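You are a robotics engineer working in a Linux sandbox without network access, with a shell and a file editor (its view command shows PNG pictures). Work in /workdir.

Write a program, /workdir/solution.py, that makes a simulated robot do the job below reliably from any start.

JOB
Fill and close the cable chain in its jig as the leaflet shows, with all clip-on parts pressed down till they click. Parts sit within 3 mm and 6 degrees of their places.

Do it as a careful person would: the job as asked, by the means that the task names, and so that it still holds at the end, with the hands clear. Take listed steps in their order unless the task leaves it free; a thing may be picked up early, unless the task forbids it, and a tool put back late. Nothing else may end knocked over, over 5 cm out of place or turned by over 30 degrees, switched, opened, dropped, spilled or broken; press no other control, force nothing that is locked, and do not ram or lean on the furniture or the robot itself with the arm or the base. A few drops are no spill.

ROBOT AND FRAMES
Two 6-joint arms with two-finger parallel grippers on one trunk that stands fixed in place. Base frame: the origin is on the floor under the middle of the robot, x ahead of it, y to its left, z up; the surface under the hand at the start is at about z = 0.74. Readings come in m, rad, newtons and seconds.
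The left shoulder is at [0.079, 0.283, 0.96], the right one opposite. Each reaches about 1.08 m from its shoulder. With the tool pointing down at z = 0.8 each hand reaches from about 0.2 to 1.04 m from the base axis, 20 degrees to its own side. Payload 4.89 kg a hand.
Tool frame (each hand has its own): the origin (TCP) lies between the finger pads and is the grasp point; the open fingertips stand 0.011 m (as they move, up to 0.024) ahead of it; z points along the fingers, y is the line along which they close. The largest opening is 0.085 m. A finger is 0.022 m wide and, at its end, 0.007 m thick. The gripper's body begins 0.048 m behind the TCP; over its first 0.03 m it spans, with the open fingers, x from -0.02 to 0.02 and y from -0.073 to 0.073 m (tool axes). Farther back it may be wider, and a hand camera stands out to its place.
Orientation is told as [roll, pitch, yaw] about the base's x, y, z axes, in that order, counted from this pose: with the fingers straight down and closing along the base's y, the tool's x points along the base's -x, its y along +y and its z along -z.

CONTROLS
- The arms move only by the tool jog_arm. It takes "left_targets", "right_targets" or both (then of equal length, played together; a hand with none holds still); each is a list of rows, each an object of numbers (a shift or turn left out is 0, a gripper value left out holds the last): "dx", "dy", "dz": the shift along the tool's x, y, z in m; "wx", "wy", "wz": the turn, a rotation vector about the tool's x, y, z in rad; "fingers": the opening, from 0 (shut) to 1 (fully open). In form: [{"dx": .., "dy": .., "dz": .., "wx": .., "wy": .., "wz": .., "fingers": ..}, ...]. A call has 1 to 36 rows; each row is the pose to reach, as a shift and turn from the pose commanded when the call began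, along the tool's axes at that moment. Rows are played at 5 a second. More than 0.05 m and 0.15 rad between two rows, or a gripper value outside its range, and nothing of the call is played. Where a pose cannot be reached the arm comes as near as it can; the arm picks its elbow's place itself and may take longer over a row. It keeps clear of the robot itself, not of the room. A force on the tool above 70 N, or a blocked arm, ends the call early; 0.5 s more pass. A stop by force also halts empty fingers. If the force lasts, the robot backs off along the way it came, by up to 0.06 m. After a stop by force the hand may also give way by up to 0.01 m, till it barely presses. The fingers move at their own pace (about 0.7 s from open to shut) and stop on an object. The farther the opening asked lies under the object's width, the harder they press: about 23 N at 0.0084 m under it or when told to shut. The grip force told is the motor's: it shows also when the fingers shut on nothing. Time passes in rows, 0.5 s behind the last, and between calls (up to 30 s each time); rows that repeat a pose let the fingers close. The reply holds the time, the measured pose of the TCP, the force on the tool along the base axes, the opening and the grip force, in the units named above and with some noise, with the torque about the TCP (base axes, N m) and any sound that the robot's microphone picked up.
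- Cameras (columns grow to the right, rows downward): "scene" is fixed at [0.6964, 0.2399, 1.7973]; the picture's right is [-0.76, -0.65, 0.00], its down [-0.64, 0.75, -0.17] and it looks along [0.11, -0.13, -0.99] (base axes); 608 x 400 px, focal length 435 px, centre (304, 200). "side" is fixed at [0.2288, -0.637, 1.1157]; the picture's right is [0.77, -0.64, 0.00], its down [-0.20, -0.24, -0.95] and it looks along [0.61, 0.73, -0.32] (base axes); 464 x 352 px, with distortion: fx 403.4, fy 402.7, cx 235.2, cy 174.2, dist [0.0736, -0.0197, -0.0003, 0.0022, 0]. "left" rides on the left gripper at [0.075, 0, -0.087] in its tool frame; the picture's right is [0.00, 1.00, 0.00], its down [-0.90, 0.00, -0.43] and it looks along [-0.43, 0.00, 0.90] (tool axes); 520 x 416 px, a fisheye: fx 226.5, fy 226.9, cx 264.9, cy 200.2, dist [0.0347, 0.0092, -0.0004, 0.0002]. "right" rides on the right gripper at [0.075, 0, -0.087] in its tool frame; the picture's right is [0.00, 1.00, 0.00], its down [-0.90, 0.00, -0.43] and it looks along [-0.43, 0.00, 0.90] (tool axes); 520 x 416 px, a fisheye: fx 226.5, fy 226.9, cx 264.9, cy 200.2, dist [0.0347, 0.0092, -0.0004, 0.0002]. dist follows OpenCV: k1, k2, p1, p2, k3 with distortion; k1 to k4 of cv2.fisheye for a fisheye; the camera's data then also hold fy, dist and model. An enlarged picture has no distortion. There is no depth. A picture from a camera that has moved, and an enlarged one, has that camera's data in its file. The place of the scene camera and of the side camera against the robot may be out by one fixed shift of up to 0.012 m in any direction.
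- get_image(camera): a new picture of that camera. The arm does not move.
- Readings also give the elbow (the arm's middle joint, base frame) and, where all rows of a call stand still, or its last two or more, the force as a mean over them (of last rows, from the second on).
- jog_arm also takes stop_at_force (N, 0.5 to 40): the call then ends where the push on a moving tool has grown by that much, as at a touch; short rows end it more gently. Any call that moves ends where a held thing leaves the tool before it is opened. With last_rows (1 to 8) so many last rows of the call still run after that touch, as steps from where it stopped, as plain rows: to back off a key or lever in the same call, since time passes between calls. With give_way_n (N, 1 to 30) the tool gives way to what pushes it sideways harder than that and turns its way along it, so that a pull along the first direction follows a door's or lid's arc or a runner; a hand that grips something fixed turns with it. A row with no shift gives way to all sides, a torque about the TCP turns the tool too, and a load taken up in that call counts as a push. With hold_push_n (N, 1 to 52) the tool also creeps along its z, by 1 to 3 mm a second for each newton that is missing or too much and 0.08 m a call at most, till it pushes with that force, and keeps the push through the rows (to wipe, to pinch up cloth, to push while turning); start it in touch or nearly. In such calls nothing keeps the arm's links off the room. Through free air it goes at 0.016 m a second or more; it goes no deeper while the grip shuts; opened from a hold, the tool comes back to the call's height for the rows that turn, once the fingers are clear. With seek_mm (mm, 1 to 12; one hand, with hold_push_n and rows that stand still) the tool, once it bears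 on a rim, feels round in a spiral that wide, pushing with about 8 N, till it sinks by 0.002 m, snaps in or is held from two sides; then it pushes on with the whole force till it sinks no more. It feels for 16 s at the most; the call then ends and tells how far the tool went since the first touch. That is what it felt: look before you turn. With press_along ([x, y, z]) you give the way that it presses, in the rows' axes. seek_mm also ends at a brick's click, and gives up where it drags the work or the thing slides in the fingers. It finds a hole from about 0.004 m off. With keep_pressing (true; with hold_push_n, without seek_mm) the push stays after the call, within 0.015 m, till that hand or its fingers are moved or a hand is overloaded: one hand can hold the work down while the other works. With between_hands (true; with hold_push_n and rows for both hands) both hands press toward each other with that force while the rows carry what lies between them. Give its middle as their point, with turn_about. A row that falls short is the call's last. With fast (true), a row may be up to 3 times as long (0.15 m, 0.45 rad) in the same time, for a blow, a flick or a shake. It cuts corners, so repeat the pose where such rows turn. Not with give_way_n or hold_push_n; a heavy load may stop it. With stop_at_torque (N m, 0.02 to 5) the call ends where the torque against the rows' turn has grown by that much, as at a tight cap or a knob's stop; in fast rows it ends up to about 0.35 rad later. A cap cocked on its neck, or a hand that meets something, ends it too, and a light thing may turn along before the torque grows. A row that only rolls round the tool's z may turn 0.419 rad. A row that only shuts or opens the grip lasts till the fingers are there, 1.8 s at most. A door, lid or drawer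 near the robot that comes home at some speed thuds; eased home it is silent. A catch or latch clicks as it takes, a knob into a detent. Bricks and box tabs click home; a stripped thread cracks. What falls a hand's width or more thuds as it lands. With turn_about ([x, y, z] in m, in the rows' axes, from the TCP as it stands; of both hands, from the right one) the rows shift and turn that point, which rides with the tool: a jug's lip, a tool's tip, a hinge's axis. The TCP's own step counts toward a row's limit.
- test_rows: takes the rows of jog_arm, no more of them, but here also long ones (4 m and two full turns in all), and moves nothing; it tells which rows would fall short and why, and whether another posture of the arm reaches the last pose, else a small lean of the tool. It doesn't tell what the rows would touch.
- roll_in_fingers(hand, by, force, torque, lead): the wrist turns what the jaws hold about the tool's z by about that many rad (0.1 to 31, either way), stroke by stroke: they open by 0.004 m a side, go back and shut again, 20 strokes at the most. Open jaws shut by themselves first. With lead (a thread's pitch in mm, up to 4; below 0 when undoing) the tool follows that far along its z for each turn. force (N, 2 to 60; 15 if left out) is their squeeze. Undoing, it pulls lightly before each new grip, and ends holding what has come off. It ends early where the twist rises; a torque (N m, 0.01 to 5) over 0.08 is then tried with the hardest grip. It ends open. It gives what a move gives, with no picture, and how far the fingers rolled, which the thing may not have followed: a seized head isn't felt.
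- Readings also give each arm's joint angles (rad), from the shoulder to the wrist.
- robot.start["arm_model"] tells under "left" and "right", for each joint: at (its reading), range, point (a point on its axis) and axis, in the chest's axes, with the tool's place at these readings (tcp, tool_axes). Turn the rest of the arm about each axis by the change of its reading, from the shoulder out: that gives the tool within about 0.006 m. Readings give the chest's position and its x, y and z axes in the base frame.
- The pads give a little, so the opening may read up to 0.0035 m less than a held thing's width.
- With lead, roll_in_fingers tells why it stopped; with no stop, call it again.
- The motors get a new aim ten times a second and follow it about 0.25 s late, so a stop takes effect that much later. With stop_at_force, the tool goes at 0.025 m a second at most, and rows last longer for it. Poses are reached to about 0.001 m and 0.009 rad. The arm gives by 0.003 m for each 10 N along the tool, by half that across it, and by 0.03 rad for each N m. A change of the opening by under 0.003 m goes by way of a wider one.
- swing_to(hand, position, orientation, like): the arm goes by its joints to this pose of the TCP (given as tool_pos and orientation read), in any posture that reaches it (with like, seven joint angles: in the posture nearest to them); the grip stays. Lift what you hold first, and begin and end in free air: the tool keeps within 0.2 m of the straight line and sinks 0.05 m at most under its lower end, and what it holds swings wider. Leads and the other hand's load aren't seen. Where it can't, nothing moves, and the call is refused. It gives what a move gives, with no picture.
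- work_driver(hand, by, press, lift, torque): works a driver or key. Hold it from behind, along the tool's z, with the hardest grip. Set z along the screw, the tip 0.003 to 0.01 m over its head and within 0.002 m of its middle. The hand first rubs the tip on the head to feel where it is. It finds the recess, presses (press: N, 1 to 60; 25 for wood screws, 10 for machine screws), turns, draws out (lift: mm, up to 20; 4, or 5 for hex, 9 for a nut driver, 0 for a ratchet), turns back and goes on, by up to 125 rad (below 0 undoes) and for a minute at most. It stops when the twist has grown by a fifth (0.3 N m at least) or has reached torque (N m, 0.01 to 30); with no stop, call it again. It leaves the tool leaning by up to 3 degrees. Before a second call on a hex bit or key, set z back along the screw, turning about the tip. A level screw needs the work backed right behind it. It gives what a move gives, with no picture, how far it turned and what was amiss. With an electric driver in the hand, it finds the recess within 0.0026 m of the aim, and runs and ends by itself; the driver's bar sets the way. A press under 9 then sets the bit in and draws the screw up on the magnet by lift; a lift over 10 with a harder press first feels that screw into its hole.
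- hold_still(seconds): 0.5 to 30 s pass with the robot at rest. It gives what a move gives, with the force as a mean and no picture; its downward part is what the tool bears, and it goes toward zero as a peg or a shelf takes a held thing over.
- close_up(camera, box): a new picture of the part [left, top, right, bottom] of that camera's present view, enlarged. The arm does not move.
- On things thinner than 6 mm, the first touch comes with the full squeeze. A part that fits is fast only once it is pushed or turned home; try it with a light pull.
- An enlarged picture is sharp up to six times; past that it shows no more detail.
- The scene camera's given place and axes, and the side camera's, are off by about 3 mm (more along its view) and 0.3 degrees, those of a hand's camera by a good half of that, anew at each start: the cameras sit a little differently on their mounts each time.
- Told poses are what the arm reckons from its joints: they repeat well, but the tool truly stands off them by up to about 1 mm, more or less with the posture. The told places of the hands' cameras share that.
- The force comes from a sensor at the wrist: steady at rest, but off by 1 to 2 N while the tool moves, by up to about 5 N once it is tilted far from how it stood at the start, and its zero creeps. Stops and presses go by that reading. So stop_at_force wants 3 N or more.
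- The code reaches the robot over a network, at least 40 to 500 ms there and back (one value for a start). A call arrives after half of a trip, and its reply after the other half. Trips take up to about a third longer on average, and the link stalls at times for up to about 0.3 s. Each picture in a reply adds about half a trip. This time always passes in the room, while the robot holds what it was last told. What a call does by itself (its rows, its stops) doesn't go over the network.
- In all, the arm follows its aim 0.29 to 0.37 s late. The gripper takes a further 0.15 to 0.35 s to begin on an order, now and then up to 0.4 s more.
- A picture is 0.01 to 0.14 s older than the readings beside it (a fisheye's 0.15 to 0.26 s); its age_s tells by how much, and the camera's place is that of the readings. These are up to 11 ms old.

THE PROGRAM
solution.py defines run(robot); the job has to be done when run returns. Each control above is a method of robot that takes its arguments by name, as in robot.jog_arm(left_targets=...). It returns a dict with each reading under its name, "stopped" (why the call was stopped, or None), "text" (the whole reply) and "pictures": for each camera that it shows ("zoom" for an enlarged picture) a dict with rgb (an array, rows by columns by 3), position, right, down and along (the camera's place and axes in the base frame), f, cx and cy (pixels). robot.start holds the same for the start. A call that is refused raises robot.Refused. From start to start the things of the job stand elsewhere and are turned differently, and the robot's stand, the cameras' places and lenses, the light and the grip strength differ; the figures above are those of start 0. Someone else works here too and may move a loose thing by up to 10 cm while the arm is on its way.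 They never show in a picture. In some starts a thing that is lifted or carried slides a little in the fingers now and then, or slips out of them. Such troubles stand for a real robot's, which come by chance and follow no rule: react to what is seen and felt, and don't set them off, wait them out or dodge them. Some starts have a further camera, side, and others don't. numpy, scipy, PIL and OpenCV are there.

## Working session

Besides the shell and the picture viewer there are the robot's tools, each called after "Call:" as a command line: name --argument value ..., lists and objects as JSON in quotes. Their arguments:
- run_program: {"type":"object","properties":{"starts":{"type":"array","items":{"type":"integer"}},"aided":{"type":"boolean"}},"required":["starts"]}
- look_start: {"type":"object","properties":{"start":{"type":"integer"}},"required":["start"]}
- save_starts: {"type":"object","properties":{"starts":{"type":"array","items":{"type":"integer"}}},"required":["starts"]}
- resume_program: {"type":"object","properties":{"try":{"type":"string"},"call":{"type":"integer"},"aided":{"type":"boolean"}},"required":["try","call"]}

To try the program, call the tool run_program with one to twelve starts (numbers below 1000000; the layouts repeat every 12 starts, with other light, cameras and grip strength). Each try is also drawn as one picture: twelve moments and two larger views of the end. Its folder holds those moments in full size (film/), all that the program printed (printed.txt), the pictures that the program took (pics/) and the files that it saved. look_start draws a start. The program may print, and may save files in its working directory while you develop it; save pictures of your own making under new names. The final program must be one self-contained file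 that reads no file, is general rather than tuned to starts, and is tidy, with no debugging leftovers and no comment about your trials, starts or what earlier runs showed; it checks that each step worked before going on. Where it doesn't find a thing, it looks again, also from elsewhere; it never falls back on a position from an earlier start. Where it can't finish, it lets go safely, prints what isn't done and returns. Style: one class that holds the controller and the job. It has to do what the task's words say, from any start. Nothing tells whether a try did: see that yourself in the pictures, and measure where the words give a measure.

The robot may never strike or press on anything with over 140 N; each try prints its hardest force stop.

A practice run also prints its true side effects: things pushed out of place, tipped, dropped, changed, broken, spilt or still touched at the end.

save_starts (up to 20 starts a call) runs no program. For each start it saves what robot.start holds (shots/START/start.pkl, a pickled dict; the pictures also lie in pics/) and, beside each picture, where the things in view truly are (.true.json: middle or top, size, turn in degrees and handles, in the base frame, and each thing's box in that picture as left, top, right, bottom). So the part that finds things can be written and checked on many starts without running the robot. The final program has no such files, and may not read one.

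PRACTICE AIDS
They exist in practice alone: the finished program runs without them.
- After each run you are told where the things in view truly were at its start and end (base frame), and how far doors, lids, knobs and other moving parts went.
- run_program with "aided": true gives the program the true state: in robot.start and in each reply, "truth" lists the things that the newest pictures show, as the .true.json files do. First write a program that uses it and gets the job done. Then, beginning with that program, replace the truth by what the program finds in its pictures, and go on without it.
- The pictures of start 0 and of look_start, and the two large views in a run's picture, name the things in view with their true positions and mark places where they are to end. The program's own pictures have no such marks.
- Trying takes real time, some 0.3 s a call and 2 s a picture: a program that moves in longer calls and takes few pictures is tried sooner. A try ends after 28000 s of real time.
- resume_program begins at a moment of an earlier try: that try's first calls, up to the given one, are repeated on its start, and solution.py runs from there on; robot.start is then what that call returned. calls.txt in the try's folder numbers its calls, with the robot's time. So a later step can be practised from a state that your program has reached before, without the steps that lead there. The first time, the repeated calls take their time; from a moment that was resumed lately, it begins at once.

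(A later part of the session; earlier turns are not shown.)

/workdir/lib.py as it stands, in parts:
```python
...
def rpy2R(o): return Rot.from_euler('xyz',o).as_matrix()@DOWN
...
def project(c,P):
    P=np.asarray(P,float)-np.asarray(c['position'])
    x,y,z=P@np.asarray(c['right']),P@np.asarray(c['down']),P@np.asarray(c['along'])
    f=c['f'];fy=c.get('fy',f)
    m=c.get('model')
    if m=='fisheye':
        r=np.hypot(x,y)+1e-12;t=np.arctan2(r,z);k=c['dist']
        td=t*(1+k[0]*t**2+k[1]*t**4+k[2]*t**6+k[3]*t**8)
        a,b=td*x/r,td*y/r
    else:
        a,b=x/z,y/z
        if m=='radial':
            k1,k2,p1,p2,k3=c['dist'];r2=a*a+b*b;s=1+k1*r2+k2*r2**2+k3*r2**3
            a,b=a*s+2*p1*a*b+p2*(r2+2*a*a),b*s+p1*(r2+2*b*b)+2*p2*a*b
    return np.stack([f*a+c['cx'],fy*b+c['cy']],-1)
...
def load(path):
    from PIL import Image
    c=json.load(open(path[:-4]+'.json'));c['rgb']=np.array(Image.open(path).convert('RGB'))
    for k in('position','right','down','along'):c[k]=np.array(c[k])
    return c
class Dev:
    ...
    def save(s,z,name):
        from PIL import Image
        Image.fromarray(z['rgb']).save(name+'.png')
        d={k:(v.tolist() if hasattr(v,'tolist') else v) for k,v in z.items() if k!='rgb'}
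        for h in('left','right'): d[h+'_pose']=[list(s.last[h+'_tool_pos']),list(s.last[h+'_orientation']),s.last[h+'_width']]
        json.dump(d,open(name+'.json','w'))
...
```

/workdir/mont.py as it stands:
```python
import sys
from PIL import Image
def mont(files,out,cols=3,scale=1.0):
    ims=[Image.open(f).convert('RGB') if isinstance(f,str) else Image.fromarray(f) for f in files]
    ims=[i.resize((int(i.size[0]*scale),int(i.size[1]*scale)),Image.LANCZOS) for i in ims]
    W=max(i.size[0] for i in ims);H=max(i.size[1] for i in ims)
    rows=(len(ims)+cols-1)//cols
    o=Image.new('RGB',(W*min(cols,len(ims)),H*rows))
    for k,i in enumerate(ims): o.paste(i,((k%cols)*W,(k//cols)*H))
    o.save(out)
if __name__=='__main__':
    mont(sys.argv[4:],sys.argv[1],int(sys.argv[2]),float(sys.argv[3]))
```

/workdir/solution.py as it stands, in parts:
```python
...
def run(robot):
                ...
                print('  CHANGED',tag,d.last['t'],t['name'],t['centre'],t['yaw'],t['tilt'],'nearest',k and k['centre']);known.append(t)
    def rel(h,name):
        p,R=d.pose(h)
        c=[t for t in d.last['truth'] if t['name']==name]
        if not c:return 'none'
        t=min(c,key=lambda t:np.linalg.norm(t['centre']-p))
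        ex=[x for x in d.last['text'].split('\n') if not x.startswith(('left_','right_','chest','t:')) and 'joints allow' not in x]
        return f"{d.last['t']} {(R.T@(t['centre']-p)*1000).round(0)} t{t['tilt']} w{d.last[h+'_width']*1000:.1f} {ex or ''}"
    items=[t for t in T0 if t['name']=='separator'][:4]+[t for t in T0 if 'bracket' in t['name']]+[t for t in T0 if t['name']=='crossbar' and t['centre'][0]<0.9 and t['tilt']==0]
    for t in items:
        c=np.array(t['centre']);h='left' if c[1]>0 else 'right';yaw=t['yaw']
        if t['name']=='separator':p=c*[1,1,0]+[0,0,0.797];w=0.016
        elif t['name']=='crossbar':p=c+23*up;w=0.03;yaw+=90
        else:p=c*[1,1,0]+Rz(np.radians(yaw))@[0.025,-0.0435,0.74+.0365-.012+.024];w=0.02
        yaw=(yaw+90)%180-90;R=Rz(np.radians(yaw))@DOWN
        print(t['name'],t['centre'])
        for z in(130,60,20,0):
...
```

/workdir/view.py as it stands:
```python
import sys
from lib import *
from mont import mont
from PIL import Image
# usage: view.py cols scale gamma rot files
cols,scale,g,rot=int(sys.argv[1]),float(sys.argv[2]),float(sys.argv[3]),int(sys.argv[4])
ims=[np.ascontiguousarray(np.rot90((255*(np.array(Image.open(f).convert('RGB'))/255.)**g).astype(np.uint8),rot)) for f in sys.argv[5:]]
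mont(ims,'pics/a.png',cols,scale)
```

View /workdir/pics/a.png

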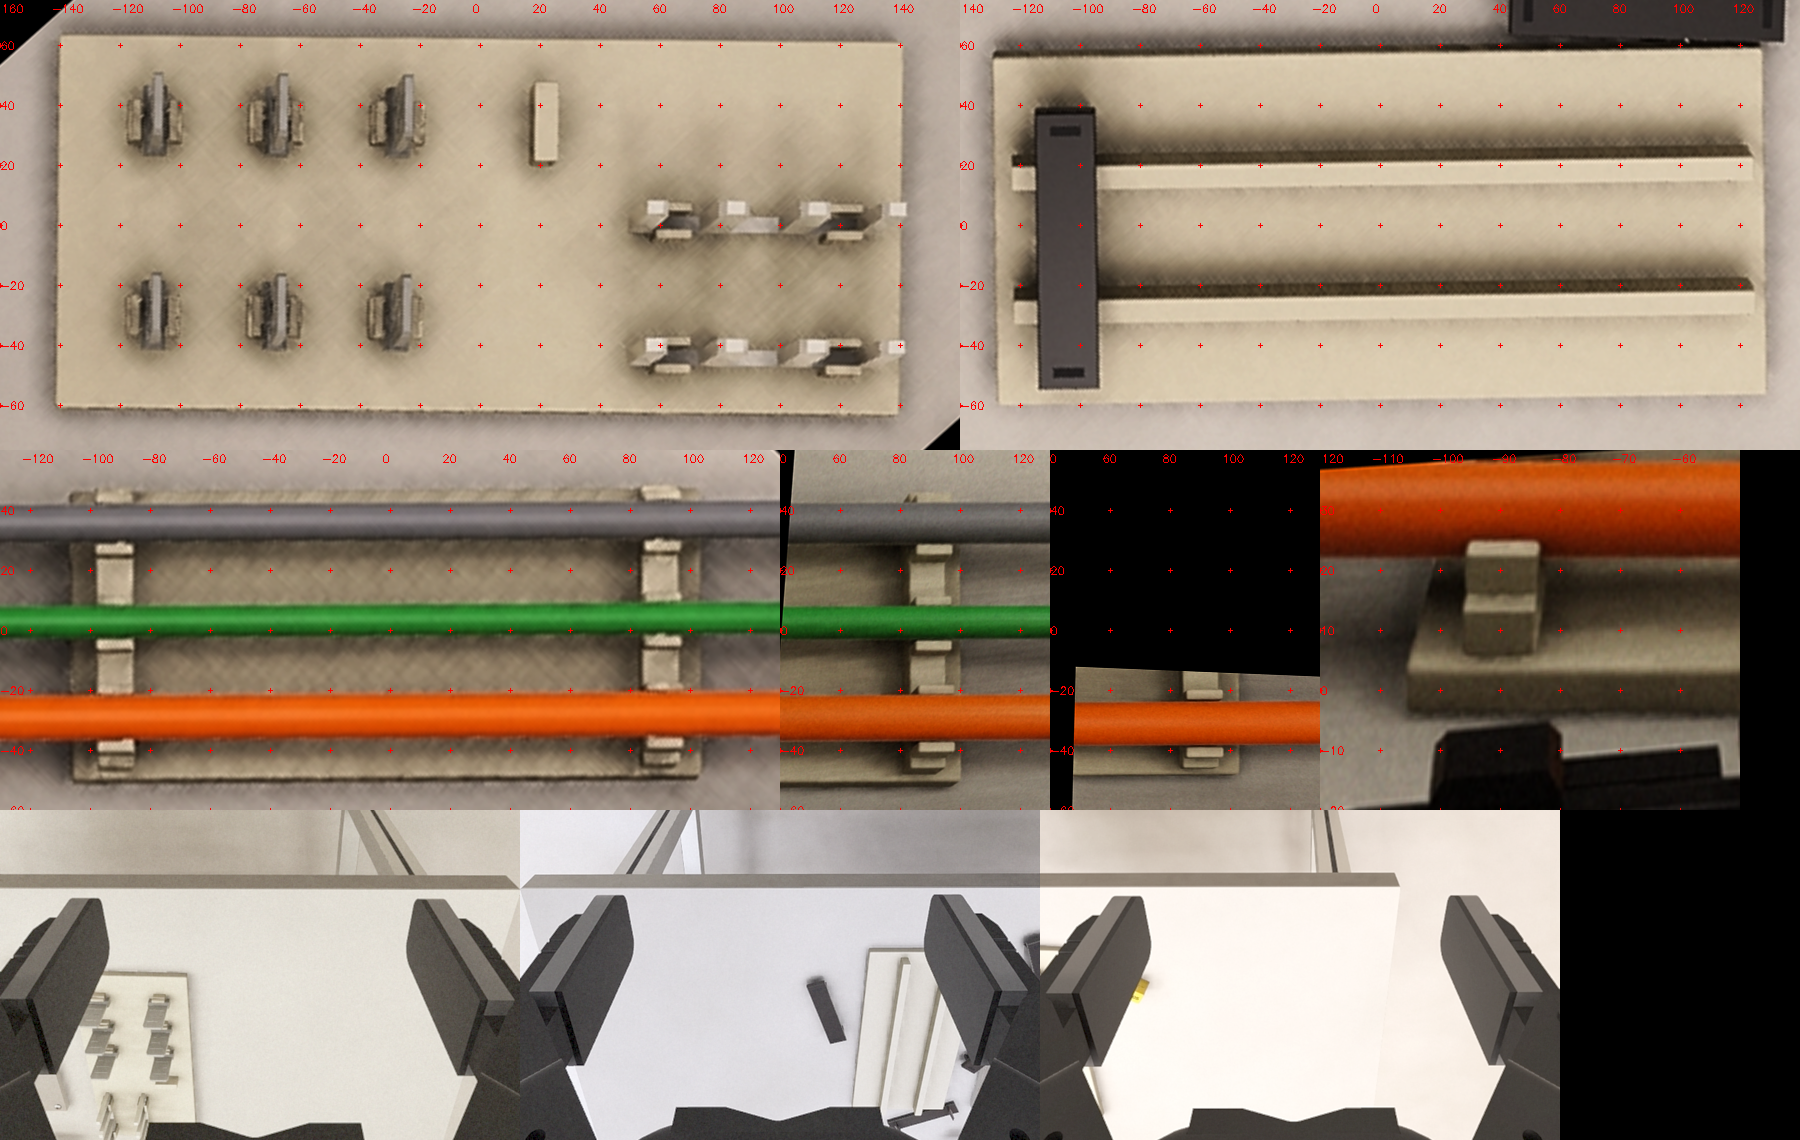

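```bash
cd /workdir
mkdir -p src; cat > src/a_geometry.py <<'EOF'
"""Fill and close the cable chain as its leaflet shows.

Every part has a small solid model. It is found by matching that model's edges in the pictures, gripped in a way
that also suits its seat (by way of the other hand where one grip cannot do both), and pressed home till it clicks.
Lengths are in millimetres, angles in radians, poses are 4 x 4 matrices in the base frame.
"""
from functools import lru_cache
from itertools import product
from types import SimpleNamespace as Record

import cv2
import numpy as np
from scipy.spatial import ConvexHull
from scipy.spatial.transform import Rotation

# ---------------------------------------------------------------- poses

X, Y, Z = np.eye(3)
PI = np.pi


def pose(shift=(0, 0, 0), turn=(0, 0, 0)):
    result = np.eye(4)
    result[:3, :3] = Rotation.from_rotvec(turn).as_matrix()
    result[:3, 3] = shift
    return result


def turned(turn):
    return pose(turn=turn)


def turn_of(frame):
    return Rotation.from_matrix(frame[:3, :3]).as_rotvec()


def apply(frame, points):
    return np.asarray(points) @ frame[:3, :3].T + frame[:3, 3]


def length(vectors):
    return np.linalg.norm(vectors, axis=-1)


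def unit(vectors):
    return vectors / (length(vectors)[..., None] + 1e-12)


def turn_between(a, b):
    """The shortest turn that takes direction a to direction b."""
    axis = np.cross(a, b)
    return unit(axis) * np.arctan2(length(axis), a @ b)


def turned_about(point, turn):
    return pose(point, turn) @ pose(-np.asarray(point))


def grid(xs, ys, zs):
    return np.stack(np.meshgrid(xs, ys, zs, indexing="ij"), -1).reshape(-1, 3).astype(float)


def span(half, step):
    """Evenly spaced values from about -half to half, with 0 among them."""
    count = int(half / step + 1e-6)
    return np.arange(-count, count + 1) * step


def ramp(values, zero, one):
    return np.clip((values - zero) / (one - zero), 0, 1)


inv = np.linalg.inv

# ---------------------------------------------------------------- shapes made of convex solids


def box(xs, ys, zs):
    return grid(xs, ys, zs)


def prism(axis, ends, outline):
    return np.array([np.insert(np.array(corner, float), axis, end) for end in ends for corner in outline])


def mirrored(axis, solids):
    return solids + [solid * (1 - 2 * np.eye(3)[axis]) for solid in solids]


def both_halves(outline):
    return outline + [(-a, b) for a, b in outline]


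def faces_and_edges(corners):
    """The planes of a convex solid, and its edges as (start, end, one normal, other normal)."""
    hull = ConvexHull(corners)
    edges = []
    for a, neighbours in enumerate(hull.neighbors):
        for opposite, b in enumerate(neighbours):
            if a < b and hull.equations[a, :3] @ hull.equations[b, :3] < 0.9999:
                ends = corners[np.delete(hull.simplices[a], opposite)]
                edges.append((*ends, hull.equations[a, :3], hull.equations[b, :3]))
    return np.unique(hull.equations.round(5) + 0.0, axis=0), edges


def depth_outside(shape, points):
    """About how far each point lies outside the shape; below zero inside."""
    return np.maximum.reduceat(shape.planes[:, :3] @ points.T + shape.planes[:, 3:], shape.firsts).min(0)


def make_shape(solids, spacing=1.0):
    """A shape holds its solids' planes, and points spread along those edges that lie in the open."""
    described = [faces_and_edges(solid) for solid in solids]
    corners = np.vstack(solids)
    low, high = corners.min(0), corners.max(0)
    shape = Record(solids=solids, corners=corners, low=low, high=high, middle=(low + high) / 2, spacing=spacing,
                   radius=length(high - low) / 2, planes=np.vstack([planes for planes, _ in described]),
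                   firsts=np.cumsum([0] + [len(planes) for planes, _ in described[:-1]]))
    samples = []
    for start, end, one, other in (edge for _, edges in described for edge in edges):
        count = max(1, round(length(end - start) / spacing))
        along = start + np.outer((np.arange(count) + 0.5) / count, end - start)
        samples.append(np.stack(np.broadcast_arrays(along, unit(end - start), one, other)))
    points, tangents, one, other = np.concatenate(samples, axis=1)
    cosine = (one * other).sum(1)[:, None]
    covered = [depth_outside(shape, points + 0.03 * a - 0.1 * unit(b - a * cosine)) < 0
               for a, b in ((one, other), (other, one))]
    shape.outer = ~covered[0] & ~covered[1]
    hollow = (covered[0] != covered[1]) & (depth_outside(shape, points + 0.1 * (one + other)) < 0)
    keep = shape.outer | hollow
    shape.points, shape.tangents, shape.outer = points[keep], tangents[keep], shape.outer[keep]
    shape.normals = np.stack([one[keep], other[keep]])
    shape.sharp = cosine[keep, 0] < 0.8
    return shape


def thing(shape, frame):
    return Record(shape=shape, pose=frame)


def middle(item):
    return apply(item.pose, item.shape.middle)


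def lowest(item):
    return apply(item.pose, item.shape.corners)[:, 2].min()


def gap(item, others, most=6.0):
    """The narrowest gap between a thing and the others, as far as it is under `most`."""
    for other in others:
        if length(middle(item) - middle(other)) < item.shape.radius + other.shape.radius + most:
            for a, b in ((item, other), (other, item)):
                points = apply(inv(b.pose) @ a.pose, a.shape.points)
                near = ((points > b.shape.low - most) & (points < b.shape.high + most)).all(1)
                if near.any():
                    most = min(most, depth_outside(b.shape, points[near]).min())
                if most < 0:
                    return most
    return most


def in_sight(points, eye, blockers):
    """Which of the points have a free line to the eye."""
    free = np.ones(len(points), bool)
    rays = unit(eye - points)
    for blocker in blockers:
        shape, back = blocker.shape, inv(blocker.pose)
        near = free & (length(np.cross(middle(blocker) - points, rays)) < shape.radius)
        if near.any():
            start = shape.planes[:, :3] @ apply(back, points[near]).T + shape.planes[:, 3:] + 0.02
            fall = start - (shape.planes @ np.append(apply(back, eye), 1))[:, None] - 0.02
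            crossing = start / np.where(fall == 0, 1e-9, fall)
            enters = np.maximum.reduceat(np.where(fall >= 0, crossing, 0), shape.firsts)
            leaves = np.minimum.reduceat(np.where(fall < 0, crossing, 1), shape.firsts)
            free[near] = ~(np.maximum(enters, 0) < np.minimum(leaves, 1)).any(0)
    return free


EOF
cat > src/b_models.py <<'EOF'
# ---------------------------------------------------------------- the things of the job
# As a part sits in the chain, its x runs along the chain, its y across it and its z up from its underside.

TABLE = 740.0
PLATE = 8.0
CABLE_RADIUS = {"orange cable": 7.0, "green cable": 5.0, "grey cable": 6.0}
CABLE_HALF = 186.0


def rod(axis, ends, radius, at=(0, 0), sides=24):
    angles = np.arange(sides) * 2 * PI / sides
    return prism(axis, ends, np.array(at) + radius * np.c_[np.cos(angles), np.sin(angles)])


def chain_solids():
    bar = prism(1, (-37, 37), both_halves([(7, 0), (7, 3), (6, 4)]))
    ribs = mirrored(1, [prism(0, (-6, 6), [(4.5, 4), (5.3, 4), (6.6, 8), (5.9, 8)])])
    arc = np.linspace(-PI / 2, PI / 2, 9)
    tongue = prism(1, (37, 41), [(125, 0), (125, 36), *zip(133 + 18 * np.cos(arc), 18 + 18 * np.sin(arc))])
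    crests = [np.vstack([box((a, b), (37, 45.5), (36, 39)), box((a + 1.4, b - 1.4), (38, 44.5), (42,))])
              for a, b in ((10.4, 39.6), (60.4, 89.6), (110.4, 125))]
    side = [box((-125, 125), (37, 45.5), (0, 36)), *mirrored(0, [tongue, *crests])]
    side += [rib + (x, 13, 0) for x in (-100, 0, 100) for rib in ribs]
    return [bar + x * X for x in span(100, 50)] + mirrored(1, side)


def plate_solids():
    stops = [box((107.5, 117.5), (21, 35), (0, 3)), box((89, 111), (46, 54), (0, 8))]
    return [box((-205, 205), (-59.5, 59.5), (-PLATE, 0)), *mirrored(0, mirrored(1, stops))]


def tray_solids():
    socket = [box((-7, 7), (-9, 9), (-2.4, 3.6)), *mirrored(1, [box((-7, 7), (4.8, 7.3), (3.6, 6.6))])]
    cheeks = mirrored(0, mirrored(1, [box((3.3, 5.8), (21.5, 33.5), (0, 13))]))
    holders = [apply(spot, solid) for kind, spot in TRAY_SPOTS for solid in (cheeks if kind == "comb" else socket)]
    return [box((-141, 141), (-62, 62), (0, PLATE)), box((16, 24), (20, 44), (PLATE, 19)), *holders]


def cable_rack_solids():
    post = [box((85, 97), (-46, 46), (6, 16))]
    for y, radius in zip((-32, 0, 32), CABLE_RADIUS.values()):
        post += [cheek + y * Y for cheek in mirrored(1, [box((85, 97), (radius + 0.8, radius + 3.8), (16, 24))])]
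    return [box((-104, 104), (-48, 48), (0, 6)), *mirrored(0, post)]


def bracket_solids():
    rib = [box((2.9, 5.4), (37, 41.5), (4, 26)), prism(1, (37, 41.5), [(2.9, 26), (5.4, 26), (6.6, 30), (4.8, 30)])]
    side = [box((-28, 0), (41.5, 45.5), (1.5, 36.5)), box((0, 28), (41.5, 45.5), (0, 36.5)),
            rod(2, (4, 4.15), 4.2, (21.5, 28)), *(solid + 7 * X for solid in mirrored(0, rib))]
    return [box((0, 28), (-41.5, 41.5), (0, 4)), *mirrored(1, side)]


def separator_solids():
    return [prism(1, (-1.6, 1.6), both_halves([(10, 7.6), (10, 32), (8.5, 35)])),
            prism(0, (-11, 11), both_halves([(4, 3.6), (4, 5.6), (2.7, 7.6)])),
            *mirrored(0, [prism(1, (-4, 4), [(7.3, 3.6), (7.3, 2.6), (9, 0), (11, 0), (11, 3.6)])])]


def comb_solids():
    teeth = [prism(0, (-2.5, 2.5), both_halves([(4.85, 2.5), (4.85, 32), (2.8, 36)])) + 13 * Y,
             prism(0, (-2.5, 2.5), [(34.2, 2.5), (34.2, 32), (36.2, 36), (41, 36), (41, 2.5)])]
    return [box((-2.5, 2.5), (-41, 41), (0, 2.5)), *mirrored(1, teeth)]


def crossbar_solids():
    end = [prism(0, (-8, 8), [(33.7, 7), (36.7, 7), (36.7, 2.5), (35.2, 0), (33.7, 0)]),
           box((-5, 5), (38.3, 41.5), (12, 12.15))]
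    return [np.vstack([box((-9.9, 9.9), (-45.5, 45.5), (7, 11)), box((-9.1, 9.1), (-44.7, 44.7), (12,))]),
            *mirrored(1, end)]


TRAY_SPOTS = [("separator", pose((x, y, 10.4), PI / 2 * Z)) for x in (-28.5, -68.5, -108.5) for y in (-32, 32)]
TRAY_SPOTS += [("comb", pose((90, y, PLATE), PI / 2 * Z)) for y in (-45, -1)]

SHAPES = {
    "chain": make_shape(chain_solids(), 2.0),
    "plate": make_shape(plate_solids(), 3.0),
    "tray": make_shape(tray_solids(), 2.0),
    "bar rack": make_shape([box((-127, 127), (-57.5, 57.5), (0, PLATE)),
                            *mirrored(1, [box((-123, 123), (18.5, 26.5), (PLATE, 19))])], 2.0),
    "cable rack": make_shape(cable_rack_solids(), 2.0),
    "separator": make_shape(separator_solids()),
    "black bracket": make_shape(bracket_solids()),
    "blue bracket": make_shape(bracket_solids()),
    "comb": make_shape(comb_solids()),
    "crossbar": make_shape(crossbar_solids()),
    "marker": make_shape([box((-11, 11), (-7.7, 7.7), (10, 19)), *mirrored(1, [box((-11, 11), (4.6, 7.7), (0, 10))])]),
    **{kind: make_shape([rod(0, (-CABLE_HALF, CABLE_HALF), radius)], 4.0) for kind, radius in CABLE_RADIUS.items()},
}

# The leaflet's steps in their order: each part with its seat in the chain's frame (x toward the moving end,
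# y away from the robot, z up from the jig's plate).
STEPS = [
    [("separator", pose((x, y, 0.4))) for x in (-100, 0, 100) for y in (13, -13)],
    [("black bracket", pose((-153.5, 0, 0), PI * Z)), ("blue bracket", pose((153.5, 0, 0)))],
    [("comb", pose((x, 0, 4))) for x in (-160.5, 160.5)],
    [(kind, pose((0, y, 4 + CABLE_RADIUS[kind]))) for kind, y in zip(CABLE_RADIUS, (26, 0, -26))],
    [("crossbar", pose((x, 0, 29))) for x in span(100, 50)],
    [("marker", pose((-25, -41.25, 32)))],
]

# ---------------------------------------------------------------- the hand

HANDS = ("left", "right")
OTHER = {"left": "right", "right": "left"}
SIDE = {"left": 1, "right": -1}
FULL_OPENING = 85.0
FINGERS_DOWN = turned(PI * Y)


def tip_lead(opening):
    """How far the fingertips stand ahead of the TCP: they swing on an arc."""
    return np.sqrt(57.5 ** 2 - (opening / 2 - 5.7) ** 2) - 33.3


def pad_solids(opening):
    tip, arc = tip_lead(opening), np.linspace(0, PI / 2, 4)
    outline = both_halves([(11, tip - 37.5), *zip(7 + 4 * np.cos(arc), tip - 4 + 4 * np.sin(arc))])
    return mirrored(1, [prism(1, (opening / 2, opening / 2 + 6.6), outline)])


@lru_cache(None)
def hand_shape(opening):
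    """The room that the gripper and its camera take up."""
    tip, y = tip_lead(opening), opening / 2
    finger = [box((-11, 11), (y, y + 8), (tip - 37.5, tip)),
              np.vstack([box((-7.5, 7.5), (y + 6, y + 13), (tip - 6,)),
                         box((-15, 15), (y + 1, y + 34), (tip - 38, tip - 54))]),
              np.vstack([box((-15, 15), (y + 1, y + 34), (tip - 45,)), box((-20, 20), (6, 66 + y / 6), (-60, -80))])]
    body = [box((-20, 20), (-42, 42), (-102, -48)), box((-38, 38), (-38, 38), (-200, -100)),
            box((-57, -30), (-20, 20), (-120, -82)), prism(1, (-15, 15), [(62, -93), (90, -81), (102, -105), (38, -128)])]
    return make_shape(mirrored(1, finger) + body, 2.5)


EOF
cat > src/c_vision.py <<'EOF'
# ---------------------------------------------------------------- seeing


def camera_pose(picture):
    frame = pose(1000 * np.asarray(picture["position"]))
    frame[:3, :3] = Rotation.from_matrix(np.c_[picture["right"], picture["down"], picture["along"]]).as_matrix()
    return frame


def make_view(picture, frame, hands):
    """A distortion-free picture with its camera's pose, and the hands that may stand in its way."""
    rgb = cv2.GaussianBlur(picture["rgb"].astype(np.float32), (0, 0), 0.8)
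    pixels = rgb[::4, ::4].reshape(-1, 3)
    paleness = pixels.min(1)
    low, high = np.percentile(paleness, (60, 90))
    white = pixels[(paleness >= low) & (paleness <= high)].mean(0)
    return Record(rgb=rgb, white=white, pose=frame, eye=frame[:3, 3], f=picture["f"], hands=hands, tints={},
                  centre=np.array([picture["cx"], picture["cy"]]) - 0.5, size=np.array(rgb.shape[1::-1]))


def project(view, points):
    local = (points - view.eye) @ view.pose[:3, :3]
    return view.f * local[..., :2] / np.maximum(local[..., 2:], 1) + view.centre


def on_level(view, pixels, z):
    """Where the pixels' lines of sight meet the level z."""
    rays = np.c_[(pixels - view.centre) / view.f, np.ones(len(pixels))] @ view.pose[:3, :3].T
    return view.eye + rays * (z - view.eye[2]) / np.minimum(rays[:, 2:], -0.01)


def in_frame(view, pixels, border=3):
    return ((pixels > border) & (pixels < view.size - 1 - border)).all(-1)


def pixels_per_mm(view, point):
    return view.f / max((point - view.eye) @ view.pose[:3, 2], 20)


def sample(image, pixels):
    return cv2.remap(image, pixels.astype(np.float32), None, cv2.INTER_LINEAR, borderMode=cv2.BORDER_REPLICATE)


def tint(view, kind):
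    """For each pixel, how well (0 to 1) its colour suits that kind of thing."""
    if kind not in view.tints:
        red, green, blue = np.moveaxis(view.rgb / view.white, 2, 0)
        light = (red + green + blue) / 3
        red, green, blue = (channel / (light + 0.15) for channel in (red, green, blue))
        plain = ramp(np.ptp([red, green, blue], axis=0), 0.36, 0.22)
        if kind == "blue bracket":
            suits = ramp(blue - red, 0.1, 0.25)
        elif kind == "marker":
            suits = ramp(green - blue, 0.2, 0.4) * ramp(abs(red - green), 0.5, 0.35)
        elif kind == "orange cable":
            suits = ramp(red - green, 0.15, 0.35)
        elif kind == "green cable":
            suits = ramp(green - red, 0.08, 0.25) * ramp(green - blue, 0, 0.1)
        elif kind in ("grey cable", "separator"):
            suits = ramp(light, 0.95, 0.78) * ramp(light, 0.12, 0.25) * plain
        elif kind in ("chain", "crossbar", "black bracket"):
            suits = ramp(light, 0.8, 0.55) * plain
        else:
            suits = ramp(light, 0.25, 0.45) * plain
        view.tints[kind] = suits.astype(np.float32)
    return view.tints[kind]


def cover(view, items):
    """The pixels that the things cover."""
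    mask = np.zeros(view.rgb.shape[:2], np.uint8)
    for item in items:
        for solid in item.shape.solids:
            corners = apply(item.pose, solid)
            if ((corners - view.eye) @ view.pose[:3, 2]).min() > 5:
                outline = cv2.convexHull(np.round(project(view, corners) * 4).astype(np.int32))
                cv2.fillConvexPoly(mask, outline, 1, shift=2)
    return mask > 0


def seen_edges(view, item, blockers=None):
    """A thing's edge points that face the camera; with blockers, only those that the picture can show."""
    shape = item.shape
    facing = (shape.normals * (apply(inv(item.pose), view.eye) - shape.points)).sum(2) > 0
    outline = (facing[0] != facing[1]) & shape.outer
    index = np.flatnonzero(outline | (shape.sharp & facing.any(0)))
    points = apply(item.pose, shape.points[index])
    if blockers is None:
        keep = in_sight(points, view.eye, [item])
    else:
        keep = in_frame(view, project(view, points))
        keep[keep] = in_sight(points[keep], view.eye, [item, *blockers, *view.hands])
    index, points = index[keep], points[keep]
    pixels = project(view, points)
    along = project(view, points + shape.tangents[index] @ item.pose[:3, :3].T) - pixels
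    stretch = np.minimum(length(along) / pixels_per_mm(view, middle(item)), 1)
    return Record(points=points, pixels=pixels, across=unit(along[:, ::-1] * (1, -1)), outline=outline[index],
                  weight=stretch * np.where(outline[index], 1, 0.35))


def steps_across(view, edges, reach):
    """Along a short line across each edge point: where (in pixels) the colour steps, and how clearly (0 to 1)."""
    offsets = span(reach + 2, 0.7)
    line = edges.pixels[:, None] + offsets[:, None] * edges.across[:, None]
    aside = 1.5 * (edges.across[:, ::-1] * (1, -1))[:, None]
    colours = sum(sample(view.rgb, line + k * aside) for k in (-1, 0, 1)) / 3
    slope = length(colours[:, 2:] - colours[:, :-2]) / 2.4
    before, here, after = slope[:, :-2], slope[:, 1:-1], slope[:, 2:]
    peak = (here > before) & (here >= after)
    shift = np.where(peak, 0.35 * (after - before) / np.maximum(2 * here - before - after, 1e-6), 0)
    nearby = cv2.dilate(here, np.ones((1, 13), np.uint8))
    return offsets[2:-2] + shift, peak * here ** 2 / (here ** 2 + 2.0 ** 2 + (0.3 * nearby) ** 2)


def fit(item, views, blockers, reach, slack, axes=np.eye(3)):
    """Move a thing's model onto the edges in the pictures, from up to `reach` off, and return its pose.

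    `slack` tells how far it may be expected to shift along and turn about each of the axes.
    """
    frame, total, stiffness = item.pose, np.zeros(6), 1 / np.square(slack)
    for stage in (reach, reach / 2, reach / 4, 0):
        pivot = apply(frame, item.shape.middle)
        found = []
        for view in views:
            edges = seen_edges(view, thing(item.shape, frame), blockers)
            if len(edges.points):
                scale = pixels_per_mm(view, edges.points.mean(0))
                moves = [*axes.T, *(np.cross(axis, edges.points - pivot) for axis in axes.T)]
                slopes = np.stack([((project(view, edges.points + 1e-3 * move) - edges.pixels) * edges.across).sum(1)
                                   for move in moves], 1) * 1e3
                width = max(stage * scale, 2.0)
                trust = edges.weight / (0.6 * scale + 1.0) ** 2
                found.append((slopes, width, trust, *steps_across(view, edges, 1.3 * width)))
        change = np.zeros(6)
        for focus in (0.7, 0.7, 0.6, 0.5, 0.4, 0.4):
            matrix, pull = np.diag(stiffness), -stiffness * total
            for slopes, width, trust, offsets, clearness in found:
                share = clearness * np.exp(-0.5 * ((offsets - (slopes @ change)[:, None]) / (focus * width)) ** 2)
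                amount = share.sum(1) + 1e-9
                weighted = slopes.T * (trust * amount / (amount + 0.3))
                matrix = matrix + weighted @ slopes
                pull = pull + weighted @ ((share * offsets).sum(1) / amount)
            change = np.linalg.solve(matrix, pull)
        total += change
        frame = pose(axes @ change[:3]) @ turned_about(pivot, axes @ change[3:]) @ frame
    return frame


def judge(kind, item, views, blockers):
    """How well a pose agrees with the pictures: `quality` from 0 to 1 in the worse one, `merit` to rank rivals."""
    qualities, merit = [], 0.0
    for view in views:
        edges = seen_edges(view, item, blockers)
        if edges.weight.sum() * item.shape.spacing < 12:
            continue
        scale = pixels_per_mm(view, middle(item))
        tolerance = max(1.0, 0.35 * scale)
        offsets, clearness = steps_across(view, edges, 3 * tolerance)
        hit = ramp((clearness * np.exp(-0.5 * (offsets / tolerance) ** 2)).max(1), 0.1, 0.7)
        suits = tint(view, kind)[cover(view, [item]) & ~cover(view, view.hands)]
        weight = edges.weight * np.where(edges.outline, 1, 0.3)
        qualities.append(hit @ weight / weight.sum() * ramp(suits.mean() if len(suits) else 1, 0, 0.6))
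        merit += (hit - np.where(edges.outline, 0.55, 0.4)) @ edges.weight * item.shape.spacing
        merit += 0.15 * (suits - 0.7).sum() / scale ** 2
    return Record(shape=item.shape, pose=item.pose, quality=min(qualities, default=0.0), merit=merit)


def evidence(view, kind, known, shrink):
    """Small maps of what the known things leave unexplained: edges in eight directions, and last the colour."""
    def small(image):
        return cv2.resize(image.astype(np.float32), None, fx=shrink, fy=shrink, interpolation=cv2.INTER_AREA)

    rgb = small(view.rgb)
    dx, dy = (cv2.Sobel(rgb, cv2.CV_32F, a, 1 - a) / 8 for a in (1, 0))
    power = (dx ** 2 + dy ** 2).mean(2)
    strength = power / (power + 3.0 ** 2 + 0.3 * cv2.dilate(power, np.ones((3, 3), np.uint8)))
    explained = np.zeros((8, *power.shape), np.uint8)
    for item in known:
        edges = seen_edges(view, item, known)
        columns, rows = np.minimum((edges.pixels + 0.5) * shrink, np.array(power.shape[::-1]) - 1).astype(int).T
        for offset in (-1, 0, 1):
            explained[(direction_bins(edges) + offset) % 8, rows, columns] = 1
    hidden = small(cover(view, view.hands)) > 0
    maps = []
    for k in range(8):
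        share = ((np.cos(k * PI / 8) * dx + np.sin(k * PI / 8) * dy) ** 2).mean(2) / (power + 1e-6)
        response = (1.3 * strength * share ** 4).astype(np.float32)
        response[cv2.dilate(explained[k], np.ones((3, 3), np.uint8)) > 0] *= 0.3
        response = 0.4 * response + 0.6 * cv2.dilate(response, np.ones((3, 3), np.uint8))
        maps.append(np.where(hidden, 0.2, response))
    suits = tint(view, kind)
    alike = [item for item in known if (mask := cover(view, [item])).any() and suits[mask].mean() > 0.5]
    maps.append(np.where(hidden, 0.3, small(np.where(cover(view, alike), 0.5 * suits, suits))))
    return np.array(maps, np.float32)


def direction_bins(edges):
    return np.round(np.arctan2(edges.across[:, 1], edges.across[:, 0]) * 8 / PI).astype(int) % 8


def grain(shape):
    """The step in which a shape is searched for."""
    return np.clip(shape.radius / 40, 0.8, 2.5)


def prepare(views, kind, shape, near, known):
    """Each view with its evidence maps, at about one pixel for each step of the search."""
    shrinks = [min(1.0, 1 / (grain(shape) * pixels_per_mm(view, near))) for view in views]
    return [(view, shrink, evidence(view, kind, known, shrink)) for view, shrink in zip(views, shrinks)]


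def evenly(weights, count):
    """Indices spread evenly by weight."""
    return np.searchsorted(np.cumsum(weights), (np.arange(count) + 0.5) / count * weights.sum())


def inner_points(shape, count=16):
    points = np.random.default_rng(0).uniform(shape.low, shape.high, (600, 3))
    return points[depth_outside(shape, points) < -0.8][:count]


def search(shape, prepared, spots, stances):
    """Try each stance (a pose about the origin) at each spot. Returns (score, pose) for each stance's best spot."""
    near, inner = spots.mean(0), inner_points(shape)
    layers = []
    for view, shrink, maps in prepared:
        margin = int(2.5 * shape.radius * pixels_per_mm(view, near) * shrink) + 2
        cells = np.clip((project(view, spots) + 0.5) * shrink, 0, np.array(maps.shape[:0:-1]) - 1).astype(int)
        first, size = cells.min(0), np.ptp(cells, axis=0) + 1
        padded = np.pad(maps, ((0, 0), (margin, margin), (margin, margin)), constant_values=0.2)
        layers.append((view, shrink, padded, margin, first, size, (cells - first) @ (1, size[0])))
    results = []
    for stance in stances:
        item, score = thing(shape, pose(near) @ stance), 0
        for view, shrink, padded, margin, first, (columns, rows), cells in layers:
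            edges = seen_edges(view, item)
            chosen = evenly(edges.weight, 64)
            pixels = np.vstack([edges.pixels[chosen], project(view, apply(item.pose, inner))])
            offsets = np.clip(np.round((pixels - project(view, near)) * shrink), -margin, margin).astype(int)
            total = np.zeros((rows, columns), np.float32)
            for k, (u, v) in zip([*direction_bins(edges)[chosen], *[8] * len(inner)], offsets + first + margin):
                total += padded[k, v:v + rows, u:u + columns]
            score = score + total.ravel()[cells] / (len(pixels) * len(layers))
        best = score.argmax()
        results.append((score[best], pose(spots[best]) @ stance))
    return sorted(results, key=lambda result: -result[0])


EOF
cat > build.py <<'EOF'
import glob
open('/workdir/core.py','w').write(''.join(open(f).read() for f in sorted(glob.glob('/workdir/src/*.py'))))
EOF
cat > dbg.py <<'EOF'
import sys; sys.path.insert(0,'/workdir')
from core import *
import lib, json, pickle, time
from mont import mont
np.set_printoptions(precision=2,suppress=True,linewidth=170)
def overlay(v,items,blockers=(),s=2,g=0.7,crop=None):
    im=cv2.resize((255*(np.clip(v.rgb,0,255)/255)**g).astype(np.uint8),None,fx=s,fy=s,interpolation=cv2.INTER_CUBIC)
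    allp=[]
    for it in items:
        e=seen_edges(v,it,[b for b in blockers if b is not it]);allp.append(e.pixels)
        for p,o in zip((e.pixels+0.5)*s-0.5,e.outline):
            cv2.circle(im,tuple(int(x) for x in np.round(p*8)),6,(255,0,0) if o else (0,255,255),-1,cv2.LINE_AA,3)
    if crop:
        p=(allp[0]+.5)*s
        if len(p)==0:p=np.array([[0,0],im.shape[1::-1]])
        c=(p.min(0)+p.max(0))/2;r=np.ptp(p,axis=0).max()*0.6+10
        im=cv2.resize(cv2.getRectSubPix(im,(int(2*r),int(2*r)),tuple(map(float,c))),(crop,crop),interpolation=cv2.INTER_AREA if 2*r>crop else cv2.INTER_CUBIC)
    return im
def show(T):
    return f"{T[:3,3].round(1)} {Rotation.from_matrix(T[:3,:3]).as_euler('xyz',degrees=True).round(1)}"
def lview(path,E=np.eye(4)):
    c=lib.load(path);return make_view(c,camera_pose(c)@E,[])
def tool(c,h):
    T=pose(1000*np.array(c[h+'_pose'][0]));T[:3,:3]=lib.rpy2R(c[h+'_pose'][1]);return T
EOF
python3 build.py; cat > t.py <<'EOF'
from dbg import *
for n in 't0 t1 t4 m0 m2 c0 s1 s2 f85'.split():
    c=lib.load(f'runs/005_start0/{n}.png');print(n,show(inv(tool(c,'left'))@camera_pose(c)))
for i in (8,10):
    c=lib.load(f'runs/007_start{i}/fing_right.png');print(i,show(inv(tool(c,'right'))@camera_pose(c)))
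ims=[]
pads=make_shape(pad_solids(85.1))
for i in range(12):
  for h in HANDS:
    f=f'runs/007_start{i}/fing_{h}.png';c=lib.load(f);v=lview(f);T=tool(c,h)
    t=time.time();F=fit(thing(pads,T),[v],[],4,[3,3,3,.003,.003,.003]);j=judge('comb',thing(pads,F),[v],[])
    print(i,h,show(inv(T)@F),round(j.merit),round(time.time()-t,2))
    if i<2 and h=='left':ims.append(overlay(v,[thing(pads,F)],s=1.5,g=.5)[200:620])
    if i==0 and h=='left':E=inv(v.pose)@T@inv(F)@v.pose
np.save('E0.npy',E)
J=pose((870,100,748),-PI/2*Z)
for f in ['005_start0/t0','005_start0/t1','005_start0/t4','005_start0/t5','004_start0/v0','004_start0/v1','004_start0/v2','004_start0/v3']:
    v=lview(f'runs/{f}.png',E);t=time.time()
    F=fit(thing(SHAPES['chain'],J),[v],[],2,[3,3,3,.003,.003,.003]);print(f,show(F),judge('chain',thing(SHAPES['chain'],F),[v],[]).quality,time.time()-t)
    if f[-2:] in('t0','v0','v1','t1'):ims.append(overlay(v,[thing(SHAPES['chain'],F),thing(SHAPES['plate'],F)],[thing(SHAPES['chain'],F)],s=1.5,g=.5))
from PIL import Image
Image.fromarray(np.vstack([np.hstack(ims[i:i+2]) for i in(0,2,4)])).save('pics/a.png')
EOF
python3 t.py
```

```text
t0 [ 74.9  -0.3 -86.4] [-25.4   0.1  90.1]
t1 [ 75.   -0.  -86.6] [-25.4  -0.   90.1]
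t4 [ 75.2  -0.3 -86.7] [-25.5  -0.1  90.1]
m0 [ 75.6   0.1 -86.6] [-25.5  -0.1  90.1]
m2 [ 75.6   0.3 -87.1] [-25.4  -0.1  90.1]
c0 [ 75.5  -0.  -86.9] [-25.4  -0.1  90.1]
s1 [ 75.7   0.1 -86.6] [-25.4  -0.1  90.1]
s2 [ 75.5  -0.2 -86.9] [-25.5   0.   90.1]
f85 [ 75.   -0.1 -86.6] [-25.5   0.1  90. ]
8 [ 75.6   1.1 -87. ] [-25.4   0.   90.1]
10 [ 74.8  -0.5 -87.3] [-25.5  -0.1  90. ]
0 left [ 0.2 -0.6 -0.4] [-0.1 -0.   0. ] -49 0.04
0 right [ 1.4 -0.  -0. ] [-0.1 -0.   0. ] -36 0.01
1 left [ 1.4 -0.  -0.4] [-0. -0.  0.] -67 0.01
1 right [-3.8  0.6  4.4] [-0.  0.  0.] -111 0.01
2 left [ 1.5 -0.6 -0.1] [-0. -0.  0.] -58 0.01
2 right [-0.3 -0.2  3.7] [-0. -0.  0.] -44 0.01
3 left [ 0.9 -1.6 -1.4] [-0.1  0.   0.1] -87 0.01
3 right [-1.7 -1.   0.6] [-0.  0.  0.] -78 0.01
4 left [-0.2 -1.1  2.7] [-0.1 -0.   0.1] -56 0.01
4 right [-1.3  1.   1.1] [-0.1 -0.   0.1] -53 0.01
5 left [ 0.2 -1.2  3.3] [-0. -0.  0.] -55 0.01
5 right [ 0.4 -0.6  1.1] [-0. -0.  0.] -50 0.01
6 left [ 1.   0.9 -0.5] [-0. -0.  0.] -61 0.01
6 right [-1.1 -0.1  1.9] [-0. -0. -0.] -52 0.01
7 left [-1.2 -0.7 -0.8] [-0.1 -0.   0.1] -42 0.01
7 right [-0.4  0.3 -1.5] [-0.1 -0.   0. ] -27 0.01
8 left [-1.2  0.1  1.8] [-0.  0.  0.] -156 0.01
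8 right [ 0.8 -0.3 -1.1] [-0. -0.  0.] -27 0.01
9 left [-2.3 -0.2  3.4] [ 0. -0. -0.] -44 0.01
9 right [ 1.3 -0.3  0.9] [-0. -0.  0.] -24 0.01
10 left [-0.8  1.1  1.9] [ 0.1  0.  -0. ] -102 0.01
10 right [ 2.1 -1.3 -1.4] [-0. -0.  0.] -40 0.01
11 left [-0.6 -1.4  2.7] [ 0.1 -0.  -0. ] -51 0.01
11 right [-1.  -0.4  0.5] [-0. -0.  0.] -45 0.01
005_start0/t0 [870.1 100.2 749.4] [  0.    0.1 -90. ] 0.7931674081540026 0.022862911224365234
005_start0/t1 [870.1  99.7 748.2] [ -0.1   0.  -90. ] 0.8316589493426311 0.035654306411743164
005_start0/t4 [870.   99.8 749.3] [ -0.3   0.  -90.1] 0.8801889141025048 0.0348968505859375
005_start0/t5 [870.   99.9 749.1] [ -0.3  -0.  -90.1] 0.8860298728353734 0.03477001190185547
004_start0/v0 [869.7 100.2 748.5] [  0.2   0.2 -90. ] 0.8182314425302895 0.028998374938964844
004_start0/v1 [870.  100.9 748.6] [  0.    0.2 -90. ] 0.7667930834301288 0.043572187423706055
004_start0/v2 [870.6 100.4 748.4] [  0.4   0.1 -90.1] 0.8536149086972571 0.03995633125305176
004_start0/v3 [869.9  99.7 749.2] [  0.3  -0.1 -90.1] 0.8371740716332102 0.035913705825805664
```

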